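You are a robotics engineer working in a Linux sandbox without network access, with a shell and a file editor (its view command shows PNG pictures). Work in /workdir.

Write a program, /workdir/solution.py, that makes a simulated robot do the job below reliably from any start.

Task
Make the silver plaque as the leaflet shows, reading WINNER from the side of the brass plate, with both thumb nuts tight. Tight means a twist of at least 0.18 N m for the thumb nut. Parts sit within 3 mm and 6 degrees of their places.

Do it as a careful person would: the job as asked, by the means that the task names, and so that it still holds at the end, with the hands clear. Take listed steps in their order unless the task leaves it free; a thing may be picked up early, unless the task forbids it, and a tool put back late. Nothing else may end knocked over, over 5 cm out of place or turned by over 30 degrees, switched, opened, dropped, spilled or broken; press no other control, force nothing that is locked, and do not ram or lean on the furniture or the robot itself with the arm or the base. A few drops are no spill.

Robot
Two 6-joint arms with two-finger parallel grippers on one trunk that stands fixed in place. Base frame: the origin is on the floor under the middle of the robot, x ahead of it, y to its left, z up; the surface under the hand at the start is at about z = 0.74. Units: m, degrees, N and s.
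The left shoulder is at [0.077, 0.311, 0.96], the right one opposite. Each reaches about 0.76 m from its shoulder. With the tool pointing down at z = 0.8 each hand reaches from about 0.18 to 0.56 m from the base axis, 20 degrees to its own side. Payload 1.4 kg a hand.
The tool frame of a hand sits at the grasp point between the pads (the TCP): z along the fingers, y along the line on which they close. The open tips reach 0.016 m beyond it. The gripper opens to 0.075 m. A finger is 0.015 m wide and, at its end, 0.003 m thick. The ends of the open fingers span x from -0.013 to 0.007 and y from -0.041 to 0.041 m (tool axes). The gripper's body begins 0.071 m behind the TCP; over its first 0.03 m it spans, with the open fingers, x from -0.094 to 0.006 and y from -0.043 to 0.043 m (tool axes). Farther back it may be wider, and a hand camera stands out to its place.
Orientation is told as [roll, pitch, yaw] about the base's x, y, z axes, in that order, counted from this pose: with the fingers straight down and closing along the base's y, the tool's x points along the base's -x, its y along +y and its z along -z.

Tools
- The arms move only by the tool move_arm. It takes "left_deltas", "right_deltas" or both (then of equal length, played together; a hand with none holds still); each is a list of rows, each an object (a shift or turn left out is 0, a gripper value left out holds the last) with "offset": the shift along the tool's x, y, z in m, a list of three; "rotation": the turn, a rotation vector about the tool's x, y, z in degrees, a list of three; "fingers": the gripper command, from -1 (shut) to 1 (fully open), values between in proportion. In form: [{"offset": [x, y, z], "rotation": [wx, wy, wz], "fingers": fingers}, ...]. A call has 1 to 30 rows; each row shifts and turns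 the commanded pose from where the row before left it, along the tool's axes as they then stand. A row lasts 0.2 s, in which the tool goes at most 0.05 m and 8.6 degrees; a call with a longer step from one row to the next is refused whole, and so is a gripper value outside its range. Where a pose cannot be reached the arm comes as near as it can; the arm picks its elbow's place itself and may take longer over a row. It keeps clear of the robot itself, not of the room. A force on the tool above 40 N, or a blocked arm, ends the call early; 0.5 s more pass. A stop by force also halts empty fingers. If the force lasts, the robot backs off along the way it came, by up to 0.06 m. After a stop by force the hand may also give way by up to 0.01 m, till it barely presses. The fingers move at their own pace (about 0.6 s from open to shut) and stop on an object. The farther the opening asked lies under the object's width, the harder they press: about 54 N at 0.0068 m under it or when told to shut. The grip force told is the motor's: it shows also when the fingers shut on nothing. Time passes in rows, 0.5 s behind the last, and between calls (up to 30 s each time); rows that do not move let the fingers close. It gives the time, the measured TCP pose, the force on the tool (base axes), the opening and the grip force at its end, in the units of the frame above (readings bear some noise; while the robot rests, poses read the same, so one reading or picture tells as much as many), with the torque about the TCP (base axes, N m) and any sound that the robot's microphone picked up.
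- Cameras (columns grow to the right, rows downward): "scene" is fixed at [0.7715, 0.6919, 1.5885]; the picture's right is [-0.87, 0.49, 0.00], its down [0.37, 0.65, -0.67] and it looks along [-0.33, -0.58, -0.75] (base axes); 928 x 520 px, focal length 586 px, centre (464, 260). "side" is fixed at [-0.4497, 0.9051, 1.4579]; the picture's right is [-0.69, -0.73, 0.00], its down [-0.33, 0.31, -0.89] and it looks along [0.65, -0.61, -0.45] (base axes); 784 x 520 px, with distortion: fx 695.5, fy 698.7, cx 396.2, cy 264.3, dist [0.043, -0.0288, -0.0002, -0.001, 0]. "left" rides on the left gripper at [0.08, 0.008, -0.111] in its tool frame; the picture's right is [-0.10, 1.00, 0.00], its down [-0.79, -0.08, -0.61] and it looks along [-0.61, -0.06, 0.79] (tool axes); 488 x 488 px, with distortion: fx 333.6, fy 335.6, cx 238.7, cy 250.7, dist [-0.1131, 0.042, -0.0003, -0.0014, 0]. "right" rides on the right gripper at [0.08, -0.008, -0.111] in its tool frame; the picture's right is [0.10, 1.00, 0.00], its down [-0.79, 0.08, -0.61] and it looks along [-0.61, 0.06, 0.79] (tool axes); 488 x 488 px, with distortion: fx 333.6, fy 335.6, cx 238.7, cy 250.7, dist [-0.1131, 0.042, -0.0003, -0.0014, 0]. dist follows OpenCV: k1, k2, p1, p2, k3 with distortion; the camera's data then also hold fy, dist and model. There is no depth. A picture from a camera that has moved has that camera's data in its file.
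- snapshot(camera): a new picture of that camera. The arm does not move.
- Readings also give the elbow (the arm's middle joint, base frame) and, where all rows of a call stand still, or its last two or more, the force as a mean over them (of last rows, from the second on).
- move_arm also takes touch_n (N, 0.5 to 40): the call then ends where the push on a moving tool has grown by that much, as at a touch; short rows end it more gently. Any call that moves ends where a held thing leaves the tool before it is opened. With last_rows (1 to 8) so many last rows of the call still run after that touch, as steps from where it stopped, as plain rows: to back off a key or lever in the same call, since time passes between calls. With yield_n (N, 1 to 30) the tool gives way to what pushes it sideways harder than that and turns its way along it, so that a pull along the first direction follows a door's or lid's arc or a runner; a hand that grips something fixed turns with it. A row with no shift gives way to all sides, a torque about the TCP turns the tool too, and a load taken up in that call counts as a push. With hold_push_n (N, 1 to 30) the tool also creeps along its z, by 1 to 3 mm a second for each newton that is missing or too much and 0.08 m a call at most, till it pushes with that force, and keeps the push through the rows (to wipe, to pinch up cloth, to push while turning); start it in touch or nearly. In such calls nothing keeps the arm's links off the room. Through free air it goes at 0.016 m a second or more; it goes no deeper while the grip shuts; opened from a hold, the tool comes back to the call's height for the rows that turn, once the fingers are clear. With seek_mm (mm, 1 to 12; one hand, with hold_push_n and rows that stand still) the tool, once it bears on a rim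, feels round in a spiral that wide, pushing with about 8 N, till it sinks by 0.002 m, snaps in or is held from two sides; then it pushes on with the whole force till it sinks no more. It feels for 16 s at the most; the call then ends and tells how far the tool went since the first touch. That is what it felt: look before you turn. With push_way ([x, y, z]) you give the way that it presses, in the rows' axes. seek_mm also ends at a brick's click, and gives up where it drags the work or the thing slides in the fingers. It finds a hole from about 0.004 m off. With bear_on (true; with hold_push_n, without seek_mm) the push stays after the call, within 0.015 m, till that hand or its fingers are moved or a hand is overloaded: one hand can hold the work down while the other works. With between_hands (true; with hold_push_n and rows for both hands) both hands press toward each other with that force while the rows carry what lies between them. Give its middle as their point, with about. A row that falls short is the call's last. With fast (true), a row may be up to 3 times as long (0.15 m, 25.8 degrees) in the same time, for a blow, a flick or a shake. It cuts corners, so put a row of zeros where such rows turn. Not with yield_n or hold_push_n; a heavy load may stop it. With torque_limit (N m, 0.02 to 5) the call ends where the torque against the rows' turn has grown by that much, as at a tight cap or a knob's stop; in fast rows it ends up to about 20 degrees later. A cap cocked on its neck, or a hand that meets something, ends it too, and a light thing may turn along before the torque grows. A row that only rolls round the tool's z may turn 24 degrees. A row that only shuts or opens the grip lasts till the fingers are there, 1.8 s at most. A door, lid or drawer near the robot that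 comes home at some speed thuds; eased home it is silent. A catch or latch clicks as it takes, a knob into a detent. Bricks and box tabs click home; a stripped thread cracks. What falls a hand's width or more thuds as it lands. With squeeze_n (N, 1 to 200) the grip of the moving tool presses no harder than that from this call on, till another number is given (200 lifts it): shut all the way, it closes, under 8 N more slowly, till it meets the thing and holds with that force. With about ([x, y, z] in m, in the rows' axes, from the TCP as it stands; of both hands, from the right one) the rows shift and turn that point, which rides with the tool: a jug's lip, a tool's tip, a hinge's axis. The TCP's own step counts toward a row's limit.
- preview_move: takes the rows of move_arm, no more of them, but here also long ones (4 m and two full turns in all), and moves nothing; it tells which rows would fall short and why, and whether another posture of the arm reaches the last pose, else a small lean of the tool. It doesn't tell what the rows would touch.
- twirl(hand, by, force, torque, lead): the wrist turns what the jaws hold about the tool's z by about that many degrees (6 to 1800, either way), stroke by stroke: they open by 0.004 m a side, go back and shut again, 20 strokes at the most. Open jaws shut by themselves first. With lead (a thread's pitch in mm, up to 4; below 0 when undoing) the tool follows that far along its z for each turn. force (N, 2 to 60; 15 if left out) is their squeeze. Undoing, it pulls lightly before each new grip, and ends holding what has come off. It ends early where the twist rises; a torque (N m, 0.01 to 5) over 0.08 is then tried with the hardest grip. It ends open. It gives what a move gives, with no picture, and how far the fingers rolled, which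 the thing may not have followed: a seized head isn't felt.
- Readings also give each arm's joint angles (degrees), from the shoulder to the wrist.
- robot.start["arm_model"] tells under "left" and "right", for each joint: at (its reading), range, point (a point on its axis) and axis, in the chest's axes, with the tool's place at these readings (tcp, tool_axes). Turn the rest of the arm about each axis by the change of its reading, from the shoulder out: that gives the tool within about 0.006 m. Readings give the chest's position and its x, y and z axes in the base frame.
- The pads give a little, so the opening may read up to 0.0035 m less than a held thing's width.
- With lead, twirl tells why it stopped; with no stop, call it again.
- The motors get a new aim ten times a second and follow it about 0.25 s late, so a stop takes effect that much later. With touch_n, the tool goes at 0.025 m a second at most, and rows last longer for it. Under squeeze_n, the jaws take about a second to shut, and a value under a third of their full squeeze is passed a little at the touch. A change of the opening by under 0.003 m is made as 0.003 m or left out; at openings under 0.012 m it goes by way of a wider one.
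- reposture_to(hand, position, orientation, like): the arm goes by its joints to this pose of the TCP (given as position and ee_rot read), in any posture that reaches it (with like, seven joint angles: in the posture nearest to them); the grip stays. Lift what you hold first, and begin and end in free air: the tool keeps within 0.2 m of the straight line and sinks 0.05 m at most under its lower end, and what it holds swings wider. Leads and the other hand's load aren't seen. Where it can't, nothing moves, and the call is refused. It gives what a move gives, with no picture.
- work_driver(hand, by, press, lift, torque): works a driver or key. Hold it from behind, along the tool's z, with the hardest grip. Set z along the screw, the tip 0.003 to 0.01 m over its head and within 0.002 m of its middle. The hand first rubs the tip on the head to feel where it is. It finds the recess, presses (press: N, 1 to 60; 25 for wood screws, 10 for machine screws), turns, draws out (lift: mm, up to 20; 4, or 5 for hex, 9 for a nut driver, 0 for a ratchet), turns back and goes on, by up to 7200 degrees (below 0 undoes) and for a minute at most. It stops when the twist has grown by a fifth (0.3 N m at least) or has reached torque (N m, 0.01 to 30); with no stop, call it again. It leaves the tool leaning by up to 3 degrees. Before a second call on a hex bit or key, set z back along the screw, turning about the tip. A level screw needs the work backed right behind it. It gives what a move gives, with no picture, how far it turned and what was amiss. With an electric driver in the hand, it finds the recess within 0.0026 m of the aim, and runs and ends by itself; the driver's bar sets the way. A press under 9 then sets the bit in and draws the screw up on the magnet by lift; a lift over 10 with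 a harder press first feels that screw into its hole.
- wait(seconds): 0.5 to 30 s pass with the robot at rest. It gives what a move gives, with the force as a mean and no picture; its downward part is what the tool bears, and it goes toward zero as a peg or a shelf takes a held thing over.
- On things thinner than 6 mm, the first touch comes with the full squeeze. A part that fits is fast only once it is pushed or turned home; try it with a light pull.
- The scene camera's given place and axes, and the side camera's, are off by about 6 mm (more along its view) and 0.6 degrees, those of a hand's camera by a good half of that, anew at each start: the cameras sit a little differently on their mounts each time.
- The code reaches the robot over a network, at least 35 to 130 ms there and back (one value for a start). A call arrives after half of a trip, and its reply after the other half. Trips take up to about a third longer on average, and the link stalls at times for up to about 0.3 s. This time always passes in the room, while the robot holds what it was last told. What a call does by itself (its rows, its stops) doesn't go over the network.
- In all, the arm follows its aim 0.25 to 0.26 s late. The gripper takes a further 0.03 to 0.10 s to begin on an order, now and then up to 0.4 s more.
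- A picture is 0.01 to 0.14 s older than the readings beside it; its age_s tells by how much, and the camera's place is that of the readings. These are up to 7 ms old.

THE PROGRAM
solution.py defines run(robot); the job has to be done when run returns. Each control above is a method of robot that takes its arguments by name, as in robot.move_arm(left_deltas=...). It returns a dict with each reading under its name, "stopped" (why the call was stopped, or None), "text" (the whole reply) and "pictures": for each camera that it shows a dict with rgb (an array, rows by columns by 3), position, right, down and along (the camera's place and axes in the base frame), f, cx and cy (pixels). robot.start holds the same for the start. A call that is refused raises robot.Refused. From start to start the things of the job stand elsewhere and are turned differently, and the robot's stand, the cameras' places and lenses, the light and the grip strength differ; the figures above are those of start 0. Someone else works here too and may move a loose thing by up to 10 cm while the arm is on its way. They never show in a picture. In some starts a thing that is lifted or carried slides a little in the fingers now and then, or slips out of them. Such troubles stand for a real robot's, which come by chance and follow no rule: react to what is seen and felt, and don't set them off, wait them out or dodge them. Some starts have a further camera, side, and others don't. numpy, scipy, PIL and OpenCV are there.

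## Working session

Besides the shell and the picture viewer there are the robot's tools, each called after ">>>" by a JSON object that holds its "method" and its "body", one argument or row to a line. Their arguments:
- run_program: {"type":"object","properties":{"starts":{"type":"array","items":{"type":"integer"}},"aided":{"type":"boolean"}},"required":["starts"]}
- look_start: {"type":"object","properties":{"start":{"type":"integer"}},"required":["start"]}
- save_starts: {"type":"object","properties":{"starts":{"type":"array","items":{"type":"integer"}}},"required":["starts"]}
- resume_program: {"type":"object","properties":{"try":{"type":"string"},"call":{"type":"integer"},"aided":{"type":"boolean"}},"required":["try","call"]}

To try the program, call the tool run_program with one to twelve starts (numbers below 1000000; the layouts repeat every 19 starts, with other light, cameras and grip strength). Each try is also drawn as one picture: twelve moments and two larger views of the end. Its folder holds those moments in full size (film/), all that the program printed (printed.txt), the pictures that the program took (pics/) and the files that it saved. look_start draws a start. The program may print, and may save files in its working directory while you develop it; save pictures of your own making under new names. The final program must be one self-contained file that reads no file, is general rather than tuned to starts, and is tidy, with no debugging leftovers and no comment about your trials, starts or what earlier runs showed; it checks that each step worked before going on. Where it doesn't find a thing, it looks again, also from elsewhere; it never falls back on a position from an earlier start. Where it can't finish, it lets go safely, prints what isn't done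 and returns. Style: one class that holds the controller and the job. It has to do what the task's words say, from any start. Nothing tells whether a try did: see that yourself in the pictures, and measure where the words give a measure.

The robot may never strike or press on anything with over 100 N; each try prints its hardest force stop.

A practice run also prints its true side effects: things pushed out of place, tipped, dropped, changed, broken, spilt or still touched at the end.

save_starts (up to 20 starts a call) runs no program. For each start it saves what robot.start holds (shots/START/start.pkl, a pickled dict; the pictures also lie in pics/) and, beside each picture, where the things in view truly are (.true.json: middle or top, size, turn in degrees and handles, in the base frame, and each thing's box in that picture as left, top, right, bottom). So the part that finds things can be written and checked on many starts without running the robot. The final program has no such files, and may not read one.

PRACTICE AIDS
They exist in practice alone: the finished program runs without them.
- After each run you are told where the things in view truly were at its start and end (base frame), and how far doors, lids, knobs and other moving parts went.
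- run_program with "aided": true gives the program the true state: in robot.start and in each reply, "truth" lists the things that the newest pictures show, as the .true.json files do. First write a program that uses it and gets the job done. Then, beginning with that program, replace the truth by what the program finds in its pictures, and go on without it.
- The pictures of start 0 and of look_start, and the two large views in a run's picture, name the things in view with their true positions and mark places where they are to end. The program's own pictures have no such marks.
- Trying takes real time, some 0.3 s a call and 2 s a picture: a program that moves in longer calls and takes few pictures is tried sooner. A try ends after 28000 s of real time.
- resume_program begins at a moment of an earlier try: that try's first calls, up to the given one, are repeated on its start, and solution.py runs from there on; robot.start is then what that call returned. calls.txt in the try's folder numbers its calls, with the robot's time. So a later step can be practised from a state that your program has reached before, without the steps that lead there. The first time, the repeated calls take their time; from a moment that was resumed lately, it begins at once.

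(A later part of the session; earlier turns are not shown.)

>>> {"method": "run_program", "body": {
  "starts": [229,230,231,232,233,234,235,236,237,238,239,240]
}}

```text
start 229: the program ran to its end; ended at 1178 s after 640 calls; force stops 0; side effects: none; picture: runs/035_start229/film.png
truly, at the start (base frame, m): backing strip middle [0.508, -0.035, 0.765], turned -90.0 degrees; window strip middle [0.42, -0.035, 0.765], turned -90.0 degrees; star tile middle [0.64, -0.273, 0.759], turned -141.0 degrees; letter w tile middle [0.42, 0.215, 0.759], turned 0.0 degrees; letter i tile middle [0.373, -0.268, 0.759], turned -90.0 degrees; letter n tile middle [0.709, 0.241, 0.759], turned 61.0 degrees; letter n tile middle [0.553, -0.303, 0.759], turned -49.0 degrees; letter e tile middle [0.484, 0.293, 0.759], turned -57.0 degrees; letter r tile middle [0.608, 0.309, 0.759], turned 21.0 degrees; star tile middle [0.581, -0.366, 0.759], turned -83.0 degrees; thumb nut middle [0.396, 0.272, 0.76], turned -161.0 degrees; thumb nut middle [0.363, -0.35, 0.76], turned -66.0 degrees; letter t tile middle [0.42, -0.285, 0.759], turned 180.0 degrees; strip rest middle [0.465, -0.035, 0.755], turned -90.0 degrees; letter l tile middle [0.49, 0.215, 0.759], turned -90.0 degrees; plaque base middle [0.622, -0.035, 0.775], turned -90.0 degrees
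truly, at the end (base frame, m): backing strip middle [0.63, -0.032, 0.777], turned -91.0 degrees; window strip middle [0.63, -0.032, 0.785], turned -91.0 degrees; star tile middle [0.633, 0.091, 0.791], turned 89.0 degrees; letter w tile middle [0.632, 0.055, 0.791], turned -91.0 degrees; letter i tile middle [0.631, 0.02, 0.791], turned -91.0 degrees; letter n tile middle [0.629, -0.05, 0.791], turned 89.0 degrees; letter n tile middle [0.63, -0.015, 0.791], turned 89.0 degrees; letter e tile middle [0.629, -0.085, 0.791], turned -91.0 degrees; letter r tile middle [0.627, -0.12, 0.791], turned -91.0 degrees; star tile middle [0.627, -0.155, 0.791], turned -91.0 degrees; thumb nut middle [0.635, 0.135, 0.8], turned 142.0 degrees; thumb nut middle [0.627, -0.2, 0.8], turned -34.0 degrees; letter t tile middle [0.42, -0.285, 0.759], turned 180.0 degrees; letter l tile middle [0.49, 0.215, 0.759], turned -90.0 degrees; towel middle [0.684, 0.49, 0.764], its own corners [[0.639, 0.615, 0.741], [0.74, 0.508, 0.741], [0.569, 0.408, 0.745], [0.71, 0.599, 0.767]], 16% lying open
The plaque is finished.

start 230: the program ran to its end; ended at 1154 s after 648 calls; force stops 0; side effects: none; picture: runs/035_start230/film.png
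truly, at the start (base frame, m): backing strip middle [0.458, 0.015, 0.765], turned -90.0 degrees; window strip middle [0.37, 0.015, 0.765], turned -90.0 degrees; star tile middle [0.549, -0.242, 0.759], turned 13.0 degrees; letter w tile middle [0.37, 0.265, 0.759], turned 0.0 degrees; letter i tile middle [0.425, -0.287, 0.759], turned -129.0 degrees; letter n tile middle [0.518, 0.364, 0.759], turned 93.0 degrees; letter n tile middle [0.477, -0.249, 0.759], turned 109.0 degrees; letter e tile middle [0.667, 0.265, 0.759], turned -167.0 degrees; letter r tile middle [0.358, 0.356, 0.759], turned -39.0 degrees; star tile middle [0.649, -0.289, 0.759], turned 175.0 degrees; thumb nut middle [0.548, 0.241, 0.76], turned 176.0 degrees; thumb nut middle [0.536, -0.319, 0.76], turned 19.0 degrees; letter l tile middle [0.44, 0.265, 0.759], turned -90.0 degrees; letter t tile middle [0.37, -0.235, 0.759], turned -180.0 degrees; towel middle [0.634, 0.54, 0.764], its own corners [[0.589, 0.665, 0.741], [0.689, 0.558, 0.741], [0.519, 0.458, 0.745], [0.66, 0.65, 0.767]], 16% lying open
truly, at the end (base frame, m): backing strip middle [0.583, 0.016, 0.777], turned -91.0 degrees; window strip middle [0.583, 0.017, 0.785], turned -91.0 degrees; star tile middle [0.584, 0.139, 0.791], turned -91.0 degrees; letter w tile middle [0.584, 0.104, 0.791], turned -91.0 degrees; letter i tile middle [0.584, 0.069, 0.791], turned -91.0 degrees; letter n tile middle [0.583, -0.001, 0.791], turned 89.0 degrees; letter n tile middle [0.583, 0.034, 0.791], turned -91.0 degrees; letter e tile middle [0.582, -0.036, 0.791], turned -91.0 degrees; letter r tile middle [0.582, -0.07, 0.791], turned -91.0 degrees; star tile middle [0.581, -0.106, 0.791], turned -91.0 degrees; thumb nut middle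 [0.586, 0.184, 0.8], turned 173.0 degrees; thumb nut middle [0.581, -0.152, 0.8], turned 12.0 degrees; letter t tile middle [0.37, -0.235, 0.759], turned -180.0 degrees; letter l tile middle [0.44, 0.265, 0.759], turned -90.0 degrees; towel middle [0.634, 0.54, 0.764], its own corners [[0.589, 0.665, 0.741], [0.689, 0.558, 0.741], [0.519, 0.458, 0.745], [0.66, 0.65, 0.767]], 16% lying open
The plaque is finished.

start 231: the program ran to its end; ended at 1222 s after 642 calls; force stops 0; side effects: none; picture: runs/035_start231/film.png
truly, at the start (base frame, m): backing strip middle [0.508, 0.115, 0.765], turned -90.0 degrees; window strip middle [0.42, 0.115, 0.765], turned -90.0 degrees; star tile middle [0.627, -0.112, 0.759], turned -108.0 degrees; letter w tile middle [0.42, 0.365, 0.759], turned 0.0 degrees; letter i tile middle [0.391, -0.212, 0.759], turned -13.0 degrees; letter n tile middle [0.371, 0.353, 0.759], turned 99.0 degrees; letter n tile middle [0.498, -0.15, 0.759], turned -146.0 degrees; letter e tile middle [0.39, 0.445, 0.759], turned -41.0 degrees; letter r tile middle [0.52, 0.415, 0.759], turned 123.0 degrees; star tile middle [0.718, -0.197, 0.759], turned 48.0 degrees; thumb nut middle [0.672, 0.376, 0.76], turned -164.0 degrees; thumb nut middle [0.505, -0.224, 0.76], turned 63.0 degrees; strip rest middle [0.465, 0.115, 0.755], turned -90.0 degrees; letter l tile middle [0.49, 0.365, 0.759], turned -90.0 degrees; letter t tile middle [0.42, -0.135, 0.759], turned 180.0 degrees; plaque base middle [0.622, 0.115, 0.775], turned -90.0 degrees
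truly, at the end (base frame, m): backing strip middle [0.632, 0.119, 0.777], turned -91.0 degrees; window strip middle [0.632, 0.12, 0.785], turned -91.0 degrees; star tile middle [0.633, 0.242, 0.791], turned 89.0 degrees; letter w tile middle [0.633, 0.207, 0.791], turned -91.0 degrees; letter i tile middle [0.632, 0.172, 0.791], turned -91.0 degrees; letter n tile middle [0.632, 0.137, 0.791], turned -91.0 degrees; letter n tile middle [0.631, 0.102, 0.791], turned 89.0 degrees; letter e tile middle [0.631, 0.067, 0.791], turned -91.0 degrees; letter r tile middle [0.63, 0.032, 0.791], turned -91.0 degrees; star tile middle [0.63, -0.003, 0.791], turned 89.0 degrees; thumb nut middle [0.634, 0.288, 0.8], turned 161.0 degrees; thumb nut middle [0.629, -0.048, 0.8], turned 54.0 degrees; letter l tile middle [0.49, 0.365, 0.759], turned -90.0 degrees; letter t tile middle [0.42, -0.135, 0.759], turned 180.0 degrees; strip rest middle [0.46, 0.113, 0.755], turned -90.0 degrees
The plaque is finished.

start 232: the program ran to its end; ended at 1176 s after 659 calls; force stops 0; side effects: none; picture: runs/035_start232/film.png
truly, at the start (base frame, m): backing strip middle [0.458, 0.165, 0.765], turned -90.0 degrees; window strip middle [0.37, 0.165, 0.765], turned -90.0 degrees; star tile middle [0.455, -0.092, 0.759], turned 180.0 degrees; letter w tile middle [0.37, 0.415, 0.759], turned 0.0 degrees; letter i tile middle [0.335, -0.164, 0.759], turned 31.0 degrees; letter n tile middle [0.322, 0.381, 0.759], turned -5.0 degrees; letter n tile middle [0.599, -0.071, 0.759], turned -115.0 degrees; letter e tile middle [0.464, 0.478, 0.759], turned 50.0 degrees; letter r tile middle [0.586, 0.503, 0.759], turned -61.0 degrees; star tile middle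 [0.445, -0.143, 0.759], turned -8.0 degrees; thumb nut middle [0.397, 0.541, 0.752], turned 44.0 degrees; thumb nut middle [0.656, -0.147, 0.76], turned 140.0 degrees; letter t tile middle [0.37, -0.085, 0.759], turned -180.0 degrees; strip rest middle [0.415, 0.165, 0.755], turned -90.0 degrees; letter l tile middle [0.44, 0.415, 0.759], turned -90.0 degrees; plaque base middle [0.572, 0.165, 0.775], turned -90.0 degrees
truly, at the end (base frame, m): backing strip middle [0.583, 0.165, 0.777], turned -89.0 degrees; window strip middle [0.584, 0.165, 0.785], turned -89.0 degrees; star tile middle [0.581, 0.288, 0.791], turned 91.0 degrees; letter w tile middle [0.582, 0.253, 0.791], turned -89.0 degrees; letter i tile middle [0.582, 0.218, 0.791], turned -89.0 degrees; letter n tile middle [0.583, 0.182, 0.791], turned -89.0 degrees; letter n tile middle [0.583, 0.148, 0.791], turned -89.0 degrees; letter e tile middle [0.584, 0.113, 0.791], turned -89.0 degrees; letter r tile middle [0.584, 0.078, 0.791], turned -89.0 degrees; star tile middle [0.585, 0.043, 0.791], turned 91.0 degrees; thumb nut middle [0.581, 0.334, 0.8], turned -76.0 degrees; thumb nut middle [0.585, -0.002, 0.8], turned 159.0 degrees; letter l tile middle [0.44, 0.415, 0.759], turned -90.0 degrees; strip rest middle [0.418, 0.164, 0.755], turned -90.0 degrees; letter t tile middle [0.37, -0.085, 0.759], turned -180.0 degrees; yellow t-shirt middle [0.67, -0.475, 0.762], its own corners (two of the hem, then the upper outer ends) [[0.62, -0.498, 0.743], [0.674, -0.469, 0.742], [0.703, -0.537, 0.741], [0.626, -0.36, 0.741]], the middle of its top edge [0.715, -0.44, 0.742], 22% lying open
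The plaque is finished.

start 233: the program ran to its end; ended at 1319 s after 707 calls; force stops 0; side effects: none; picture: runs/035_start233/film.png
truly, at the start (base frame, m): backing strip middle [0.508, 0.015, 0.765], turned -90.0 degrees; window strip middle [0.42, 0.015, 0.765], turned -90.0 degrees; star tile middle [0.595, -0.233, 0.759], turned -7.0 degrees; letter w tile middle [0.42, 0.265, 0.759], turned 0.0 degrees; letter i tile middle [0.636, -0.286, 0.759], turned -14.0 degrees; letter n tile middle [0.396, 0.362, 0.759], turned -160.0 degrees; letter n tile middle [0.475, -0.233, 0.759], turned -171.0 degrees; letter e tile middle [0.698, 0.353, 0.759], turned -154.0 degrees; letter r tile middle [0.6, 0.257, 0.759], turned 11.0 degrees; star tile middle [0.373, -0.28, 0.759], turned -145.0 degrees; thumb nut middle [0.701, 0.29, 0.76], turned 114.0 degrees; thumb nut middle [0.514, -0.339, 0.76], turned 42.0 degrees; letter t tile middle [0.42, -0.235, 0.759], turned -180.0 degrees; strip rest middle [0.465, 0.015, 0.755], turned -90.0 degrees; letter l tile middle [0.49, 0.265, 0.759], turned -90.0 degrees; plaque base middle [0.622, 0.015, 0.775], turned -90.0 degrees
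truly, at the end (base frame, m): backing strip middle [0.634, 0.018, 0.777], turned -91.0 degrees; window strip middle [0.634, 0.018, 0.785], turned -91.0 degrees; star tile middle [0.636, 0.14, 0.791], turned 89.0 degrees; letter w tile middle [0.635, 0.105, 0.791], turned -91.0 degrees; letter i tile middle [0.635, 0.07, 0.791], turned -91.0 degrees; letter n tile middle [0.634, 0.0, 0.791], turned 89.0 degrees; letter n tile middle [0.634, 0.035, 0.791], turned -91.0 degrees; letter e tile middle [0.633, -0.035, 0.791], turned -91.0 degrees; letter r tile middle [0.632, -0.07, 0.791], turned -91.0 degrees; star tile middle [0.632, -0.105, 0.791], turned -91.0 degrees; thumb nut middle [0.637, 0.185, 0.8], turned -62.0 degrees; thumb nut middle [0.631, -0.151, 0.8], turned 57.0 degrees; letter t tile middle [0.42, -0.235, 0.759], turned -180.0 degrees; letter l tile middle [0.49, 0.265, 0.759], turned -90.0 degrees
The plaque is finished.

start 234: the program ran to its end; ended at 1253 s after 671 calls; force stops 0; side effects: none; picture: runs/035_start234/film.png
truly, at the start (base frame, m): backing strip middle [0.458, -0.035, 0.765], turned -90.0 degrees; window strip middle [0.37, -0.035, 0.765], turned -90.0 degrees; star tile middle [0.51, -0.285, 0.759], turned -90.0 degrees; letter w tile middle [0.37, 0.215, 0.759], turned 0.0 degrees; letter i tile middle [0.325, -0.311, 0.759], turned 170.0 degrees; letter n tile middle [0.343, 0.317, 0.759], turned 163.0 degrees; letter n tile middle [0.427, -0.282, 0.759], turned -11.0 degrees; letter e tile middle [0.319, 0.206, 0.759], turned 59.0 degrees; letter r tile middle [0.405, 0.333, 0.756], turned 129.0 degrees; star tile middle [0.374, -0.393, 0.759], turned -178.0 degrees; thumb nut middle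 [0.645, 0.298, 0.76], turned 63.0 degrees; thumb nut middle [0.656, -0.355, 0.76], turned -1.0 degrees; letter t tile middle [0.37, -0.285, 0.759], turned -180.0 degrees; strip rest middle [0.415, -0.035, 0.755], turned -90.0 degrees; letter l tile middle [0.44, 0.215, 0.759], turned -90.0 degrees; plaque base middle [0.572, -0.035, 0.775], turned -90.0 degrees
truly, at the end (base frame, m): backing strip middle [0.582, -0.035, 0.777], turned -92.0 degrees; window strip middle [0.582, -0.035, 0.785], turned -92.0 degrees; star tile middle [0.586, 0.087, 0.791], turned -92.0 degrees; letter w tile middle [0.584, 0.052, 0.791], turned -92.0 degrees; letter i tile middle [0.583, 0.017, 0.791], turned -92.0 degrees; letter n tile middle [0.581, -0.052, 0.791], turned 88.0 degrees; letter n tile middle [0.582, -0.018, 0.791], turned 88.0 degrees; letter e tile middle [0.58, -0.087, 0.791], turned -92.0 degrees; letter r tile middle [0.579, -0.122, 0.791], turned -92.0 degrees; star tile middle [0.577, -0.157, 0.791], turned -92.0 degrees; thumb nut middle [0.587, 0.133, 0.8], turned -83.0 degrees; thumb nut middle [0.577, -0.203, 0.8], turned 8.0 degrees; letter t tile middle [0.37, -0.285, 0.759], turned -180.0 degrees; letter l tile middle [0.44, 0.215, 0.759], turned -90.0 degrees; towel middle [0.634, 0.49, 0.764], its own corners [[0.589, 0.615, 0.741], [0.69, 0.508, 0.741], [0.519, 0.408, 0.745], [0.66, 0.599, 0.767]], 16% lying open
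The plaque is finished.

start 235: the program ran to its end; ended at 1346 s after 770 calls; force stops 0; side effects: none; picture: runs/035_start235/film.png
truly, at the start (base frame, m): backing strip middle [0.508, 0.065, 0.765], turned -90.0 degrees; window strip middle [0.42, 0.065, 0.765], turned -90.0 degrees; star tile middle [0.619, -0.199, 0.759], turned -116.0 degrees; letter w tile middle [0.42, 0.315, 0.759], turned 0.0 degrees; letter i tile middle [0.444, -0.307, 0.755], turned -131.0 degrees; letter n tile middle [0.64, 0.355, 0.759], turned 121.0 degrees; letter n tile middle [0.463, -0.203, 0.759], turned 14.0 degrees; letter e tile middle [0.56, 0.315, 0.759], turned 180.0 degrees; letter r tile middle [0.493, 0.394, 0.759], turned -144.0 degrees; star tile middle [0.387, -0.276, 0.759], turned -170.0 degrees; thumb nut middle [0.632, 0.41, 0.76], turned -155.0 degrees; thumb nut middle [0.698, -0.292, 0.76], turned 4.0 degrees; letter t tile middle [0.42, -0.185, 0.759], turned 180.0 degrees; strip rest middle [0.465, 0.065, 0.755], turned -90.0 degrees; letter l tile middle [0.49, 0.315, 0.759], turned -90.0 degrees; plaque base middle [0.622, 0.065, 0.775], turned -90.0 degrees
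truly, at the end (base frame, m): backing strip middle [0.632, 0.063, 0.777], turned -90.0 degrees; window strip middle [0.632, 0.064, 0.785], turned -90.0 degrees; star tile middle [0.632, 0.187, 0.791], turned 90.0 degrees; letter w tile middle [0.632, 0.151, 0.791], turned -90.0 degrees; letter i tile middle [0.632, 0.117, 0.791], turned -90.0 degrees; letter n tile middle [0.632, 0.047, 0.791], turned -90.0 degrees; letter n tile middle [0.632, 0.082, 0.791], turned 90.0 degrees; letter e tile middle [0.631, 0.012, 0.791], turned -90.0 degrees; letter r tile middle [0.631, -0.023, 0.791], turned -90.0 degrees; star tile middle [0.631, -0.059, 0.791], turned -90.0 degrees; thumb nut middle [0.633, 0.232, 0.8], turned -133.0 degrees; thumb nut middle [0.631, -0.104, 0.8], turned -130.0 degrees; letter l tile middle [0.49, 0.315, 0.759], turned -90.0 degrees; letter t tile middle [0.42, -0.185, 0.759], turned 180.0 degrees
The plaque is finished.

start 236: the program ran to its end; ended at 1329 s after 714 calls; force stops 0; side effects: none; picture: runs/035_start236/film.png
truly, at the start (base frame, m): backing strip middle [0.558, 0.015, 0.765], turned -90.0 degrees; window strip middle [0.47, 0.015, 0.765], turned -90.0 degrees; star tile middle [0.744, -0.245, 0.759], turned -58.0 degrees; letter w tile middle [0.47, 0.265, 0.759], turned 0.0 degrees; letter i tile middle [0.429, -0.287, 0.759], turned -65.0 degrees; letter n tile middle [0.505, 0.35, 0.759], turned -167.0 degrees; letter n tile middle [0.517, -0.215, 0.759], turned -176.0 degrees; letter e tile middle [0.759, 0.266, 0.759], turned 117.0 degrees; letter r tile middle [0.559, 0.322, 0.759], turned 58.0 degrees; star tile middle [0.544, -0.332, 0.759], turned 115.0 degrees; thumb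 nut middle [0.684, 0.39, 0.752], turned 173.0 degrees; thumb nut middle [0.491, -0.337, 0.76], turned 86.0 degrees; letter l tile middle [0.54, 0.265, 0.759], turned -90.0 degrees; letter t tile middle [0.47, -0.235, 0.759], turned -180.0 degrees
truly, at the end (base frame, m): backing strip middle [0.685, 0.016, 0.777], turned -90.0 degrees; window strip middle [0.685, 0.016, 0.785], turned -90.0 degrees; star tile middle [0.685, 0.138, 0.791], turned -90.0 degrees; letter w tile middle [0.685, 0.103, 0.791], turned -90.0 degrees; letter i tile middle [0.685, 0.068, 0.791], turned -90.0 degrees; letter n tile middle [0.685, 0.033, 0.791], turned 90.0 degrees; letter n tile middle [0.685, -0.002, 0.791], turned -90.0 degrees; letter e tile middle [0.685, -0.037, 0.791], turned -90.0 degrees; letter r tile middle [0.685, -0.072, 0.791], turned -90.0 degrees; star tile middle [0.685, -0.107, 0.791], turned -90.0 degrees; thumb nut middle [0.685, 0.183, 0.8], turned -130.0 degrees; thumb nut middle [0.685, -0.153, 0.8], turned 87.0 degrees; letter t tile middle [0.47, -0.235, 0.759], turned -180.0 degrees; letter l tile middle [0.54, 0.265, 0.759], turned -90.0 degrees
The plaque is finished.

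start 237: the program ran to its end; ended at 1182 s after 636 calls; force stops 0; side effects: none; picture: runs/035_start237/film.png
truly, at the start (base frame, m): backing strip middle [0.508, 0.015, 0.765], turned -90.0 degrees; window strip middle [0.42, 0.015, 0.765], turned -90.0 degrees; star tile middle [0.539, -0.254, 0.759], turned 58.0 degrees; letter w tile middle [0.42, 0.265, 0.759], turned 0.0 degrees; letter i tile middle [0.475, -0.31, 0.759], turned -157.0 degrees; letter n tile middle [0.462, 0.365, 0.759], turned 34.0 degrees; letter n tile middle [0.467, -0.221, 0.759], turned 100.0 degrees; letter e tile middle [0.385, 0.367, 0.759], turned -33.0 degrees; letter r tile middle [0.645, 0.366, 0.759], turned 122.0 degrees; star tile middle [0.712, -0.352, 0.757], turned -17.0 degrees; thumb nut middle [0.663, 0.249, 0.76], turned -37.0 degrees; thumb nut middle [0.61, -0.27, 0.76], turned 60.0 degrees; letter t tile middle [0.42, -0.235, 0.759], turned 180.0 degrees; strip rest middle [0.465, 0.015, 0.755], turned -90.0 degrees; letter l tile middle [0.49, 0.265, 0.759], turned -90.0 degrees; plaque base middle [0.622, 0.015, 0.775], turned -90.0 degrees
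truly, at the end (base frame, m): backing strip middle [0.63, 0.018, 0.777], turned -90.0 degrees; window strip middle [0.631, 0.018, 0.785], turned -90.0 degrees; star tile middle [0.631, 0.14, 0.791], turned -90.0 degrees; letter w tile middle [0.631, 0.105, 0.791], turned -90.0 degrees; letter i tile middle [0.631, 0.07, 0.791], turned -90.0 degrees; letter n tile middle [0.63, 0.0, 0.791], turned -90.0 degrees; letter n tile middle [0.63, 0.035, 0.791], turned 90.0 degrees; letter e tile middle [0.63, -0.034, 0.791], turned -90.0 degrees; letter r tile middle [0.63, -0.069, 0.791], turned -90.0 degrees; star tile middle [0.63, -0.105, 0.791], turned 90.0 degrees; thumb nut middle [0.631, 0.186, 0.8], turned -32.0 degrees; thumb nut middle [0.629, -0.15, 0.8], turned -94.0 degrees; letter l tile middle [0.49, 0.265, 0.759], turned -90.0 degrees; letter t tile middle [0.42, -0.235, 0.759], turned 180.0 degrees; towel middle [0.684, 0.54, 0.764], its own corners [[0.639, 0.665, 0.741], [0.74, 0.558, 0.741], [0.569, 0.458, 0.745], [0.71, 0.649, 0.767]], 16% lying open
The plaque is finished.

start 238: the program ran to its end; ended at 1353 s after 735 calls; force stops 0; side effects: none; picture: runs/035_start238/film.png
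truly, at the start (base frame, m): backing strip middle [0.458, 0.165, 0.765], turned -90.0 degrees; window strip middle [0.37, 0.165, 0.765], turned -90.0 degrees; star tile middle [0.524, -0.084, 0.759], turned 73.0 degrees; letter w tile middle [0.37, 0.415, 0.759], turned 0.0 degrees; letter i tile middle [0.599, -0.116, 0.759], turned 171.0 degrees; letter n tile middle [0.396, 0.485, 0.759], turned 76.0 degrees; letter n tile middle [0.416, -0.082, 0.759], turned -78.0 degrees; letter e tile middle [0.605, 0.505, 0.759], turned 8.0 degrees; letter r tile middle [0.493, 0.398, 0.759], turned -61.0 degrees; star tile middle [0.538, -0.143, 0.759], turned -28.0 degrees; thumb nut middle [0.611, 0.403, 0.76], turned 143.0 degrees; thumb nut middle [0.399, -0.237, 0.751], turned 67.0 degrees; strip rest middle [0.415, 0.165, 0.755], turned -90.0 degrees; letter t tile middle [0.37, -0.085, 0.759], turned 180.0 degrees; plaque base middle [0.572, 0.165, 0.775], turned -90.0 degrees; letter l tile middle [0.44, 0.415, 0.759], turned -90.0 degrees
truly, at the end (base frame, m): backing strip middle [0.584, 0.168, 0.777], turned -91.0 degrees; window strip middle [0.585, 0.168, 0.785], turned -91.0 degrees; star tile middle [0.587, 0.29, 0.791], turned -91.0 degrees; letter w tile middle [0.586, 0.255, 0.791], turned -92.0 degrees; letter i tile middle [0.585, 0.22, 0.791], turned -91.0 degrees; letter n tile middle [0.584, 0.15, 0.791], turned -91.0 degrees; letter n tile middle [0.584, 0.185, 0.791], turned -91.0 degrees; letter e tile middle [0.583, 0.115, 0.791], turned -91.0 degrees; letter r tile middle [0.582, 0.08, 0.791], turned -92.0 degrees; star tile middle [0.581, 0.045, 0.791], turned 89.0 degrees; thumb nut middle [0.589, 0.335, 0.8], turned -113.0 degrees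; thumb nut middle [0.58, -0.001, 0.8], turned -36.0 degrees; letter l tile middle [0.44, 0.415, 0.759], turned -90.0 degrees; strip rest middle [0.414, 0.167, 0.755], turned -91.0 degrees; letter t tile middle [0.37, -0.085, 0.759], turned 180.0 degrees
The plaque is finished.

start 239: the program ran to its end; ended at 1156 s after 669 calls; force stops 0; side effects: none; picture: runs/035_start239/film.png
truly, at the start (base frame, m): backing strip middle [0.458, 0.015, 0.765], turned -90.0 degrees; window strip middle [0.37, 0.015, 0.765], turned -90.0 degrees; star tile middle [0.535, -0.252, 0.759], turned 119.0 degrees; letter w tile middle [0.37, 0.265, 0.759], turned 0.0 degrees; letter i tile middle [0.409, -0.344, 0.759], turned -63.0 degrees; letter n tile middle [0.398, 0.343, 0.759], turned -105.0 degrees; letter n tile middle [0.473, -0.237, 0.759], turned -73.0 degrees; letter e tile middle [0.639, 0.334, 0.759], turned 8.0 degrees; letter r tile middle [0.488, 0.383, 0.756], turned -170.0 degrees; star tile middle [0.583, -0.318, 0.759], turned 145.0 degrees; thumb nut middle [0.543, 0.255, 0.76], turned -74.0 degrees; thumb nut middle [0.667, -0.284, 0.76], turned 13.0 degrees; letter l tile middle [0.44, 0.265, 0.759], turned -90.0 degrees; letter t tile middle [0.37, -0.235, 0.759], turned -180.0 degrees; towel middle [0.634, 0.54, 0.764], its own corners [[0.589, 0.665, 0.741], [0.689, 0.558, 0.741], [0.519, 0.458, 0.745], [0.66, 0.65, 0.767]], 16% lying open
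truly, at the end (base frame, m): backing strip middle [0.581, 0.014, 0.777], turned -91.0 degrees; window strip middle [0.581, 0.014, 0.785], turned -91.0 degrees; star tile middle [0.583, 0.137, 0.791], turned 89.0 degrees; letter w tile middle [0.582, 0.101, 0.791], turned -91.0 degrees; letter i tile middle [0.581, 0.066, 0.791], turned 89.0 degrees; letter n tile middle [0.58, -0.004, 0.791], turned 89.0 degrees; letter n tile middle [0.581, 0.031, 0.791], turned 89.0 degrees; letter e tile middle [0.58, -0.039, 0.791], turned -91.0 degrees; letter r tile middle [0.579, -0.074, 0.791], turned -91.0 degrees; star tile middle [0.579, -0.109, 0.791], turned -91.0 degrees; thumb nut middle [0.584, 0.182, 0.8], turned -81.0 degrees; thumb nut middle [0.578, -0.154, 0.8], turned 20.0 degrees; letter l tile middle [0.44, 0.265, 0.759], turned -90.0 degrees; letter t tile middle [0.37, -0.235, 0.759], turned -180.0 degrees; towel middle [0.634, 0.54, 0.764], its own corners [[0.589, 0.665, 0.741], [0.689, 0.558, 0.741], [0.519, 0.458, 0.745], [0.66, 0.65, 0.767]], 16% lying open
The plaque is finished.

start 240: the program ran to its end; ended at 1160 s after 630 calls; force stops 0; side effects: none; picture: runs/035_start240/film.png
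truly, at the start (base frame, m): backing strip middle [0.508, 0.115, 0.765], turned -90.0 degrees; window strip middle [0.42, 0.115, 0.765], turned -90.0 degrees; star tile middle [0.574, -0.113, 0.759], turned 79.0 degrees; letter w tile middle [0.42, 0.365, 0.759], turned 0.0 degrees; letter i tile middle [0.377, -0.202, 0.759], turned 106.0 degrees; letter n tile middle [0.587, 0.455, 0.759], turned 9.0 degrees; letter n tile middle [0.509, -0.157, 0.759], turned -169.0 degrees; letter e tile middle [0.372, 0.395, 0.759], turned -30.0 degrees; letter r tile middle [0.431, 0.447, 0.759], turned 79.0 degrees; star tile middle [0.442, -0.24, 0.759], turned -85.0 degrees; thumb nut middle [0.523, 0.456, 0.76], turned 39.0 degrees; thumb nut middle [0.569, -0.197, 0.76], turned -153.0 degrees; strip rest middle [0.465, 0.115, 0.755], turned -90.0 degrees; letter l tile middle [0.49, 0.365, 0.759], turned -90.0 degrees; plaque base middle [0.622, 0.115, 0.775], turned -90.0 degrees; plaque project board middle [0.64, 0.115, 0.744], turned -90.0 degrees
truly, at the end (base frame, m): backing strip middle [0.635, 0.114, 0.777], turned -89.0 degrees; window strip middle [0.636, 0.113, 0.785], turned -89.0 degrees; star tile middle [0.634, 0.236, 0.791], turned -89.0 degrees; letter w tile middle [0.634, 0.201, 0.791], turned -89.0 degrees; letter i tile middle [0.635, 0.166, 0.791], turned 91.0 degrees; letter n tile middle [0.635, 0.096, 0.791], turned -89.0 degrees; letter n tile middle [0.635, 0.131, 0.791], turned -89.0 degrees; letter e tile middle [0.636, 0.061, 0.791], turned -89.0 degrees; letter r tile middle [0.636, 0.026, 0.791], turned -89.0 degrees; star tile middle [0.637, -0.009, 0.791], turned 91.0 degrees; thumb nut middle [0.635, 0.281, 0.8], turned 43.0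 degrees; thumb nut middle [0.637, -0.055, 0.8], turned 34.0 degrees; letter l tile middle [0.49, 0.365, 0.759], turned -90.0 degrees; letter t tile middle [0.42, -0.135, 0.759], turned -180.0 degrees; strip rest middle [0.464, 0.116, 0.755], turned -90.0 degrees
The plaque is finished.
```

```bash
cd /workdir; cmp solution.py tmp/final.py && cmp solution.py runs/035_start240/solution.py && echo "solution.py is the validated file"; ls runs/035_start240; for d in runs/035*; do echo "$d | $(cat $d/printed.txt | tr '\n' ' ') | other lines: $(grep -vc ' s \(move_arm\|snapshot\|reposture_to\)$' $d/calls.txt)"; done; cat runs/035*/calls.txt | cut -d' ' -f4- | sed 's/[0-9.]\+/N/g' | cut -c1-130 | sort | uniq -c | sort -rn | head; grep -il "left the tool\|thud\|crack" runs/035*/*.txt
```

```text
solution.py is the validated file
calls.txt
film
film.png
pics
printed.txt
solution.py
runs/035_start229 | The plaque is finished.  | other lines: 0
runs/035_start230 | The plaque is finished.  | other lines: 0
runs/035_start231 | The plaque is finished.  | other lines: 0
runs/035_start232 | The plaque is finished.  | other lines: 0
runs/035_start233 | The plaque is finished.  | other lines: 0
runs/035_start234 | The plaque is finished.  | other lines: 0
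runs/035_start235 | The plaque is finished.  | other lines: 0
runs/035_start236 | The plaque is finished.  | other lines: 0
runs/035_start237 | The plaque is finished.  | other lines: 0
runs/035_start238 | The plaque is finished.  | other lines: 0
runs/035_start239 | The plaque is finished.  | other lines: 0
runs/035_start240 | The plaque is finished.  | other lines: 0
   5946 move_arm
   1727 snapshot
    448 reposture_to
```

View /workdir/runs/035_start238/film.png

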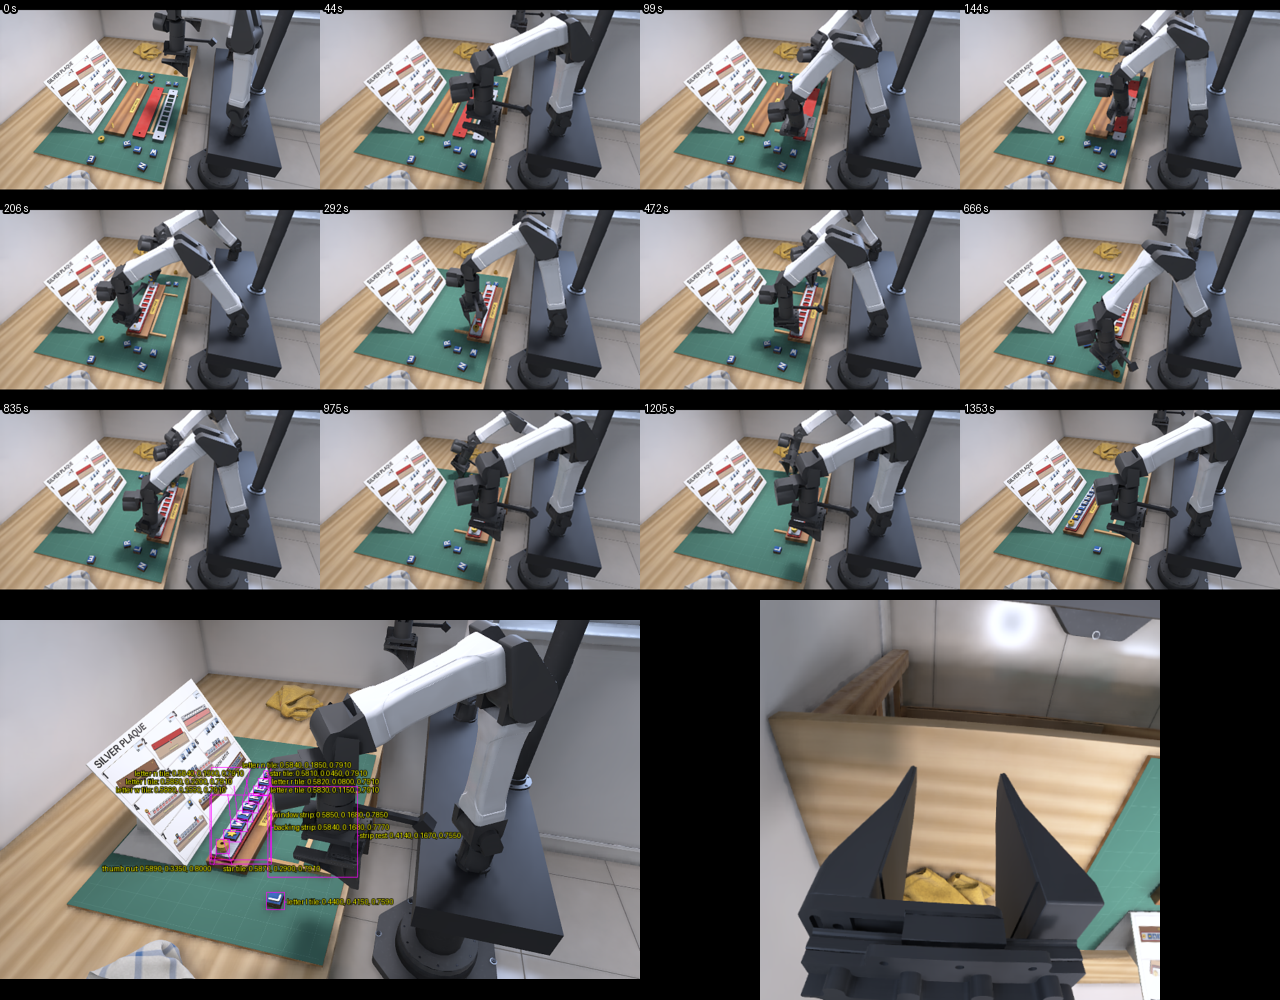

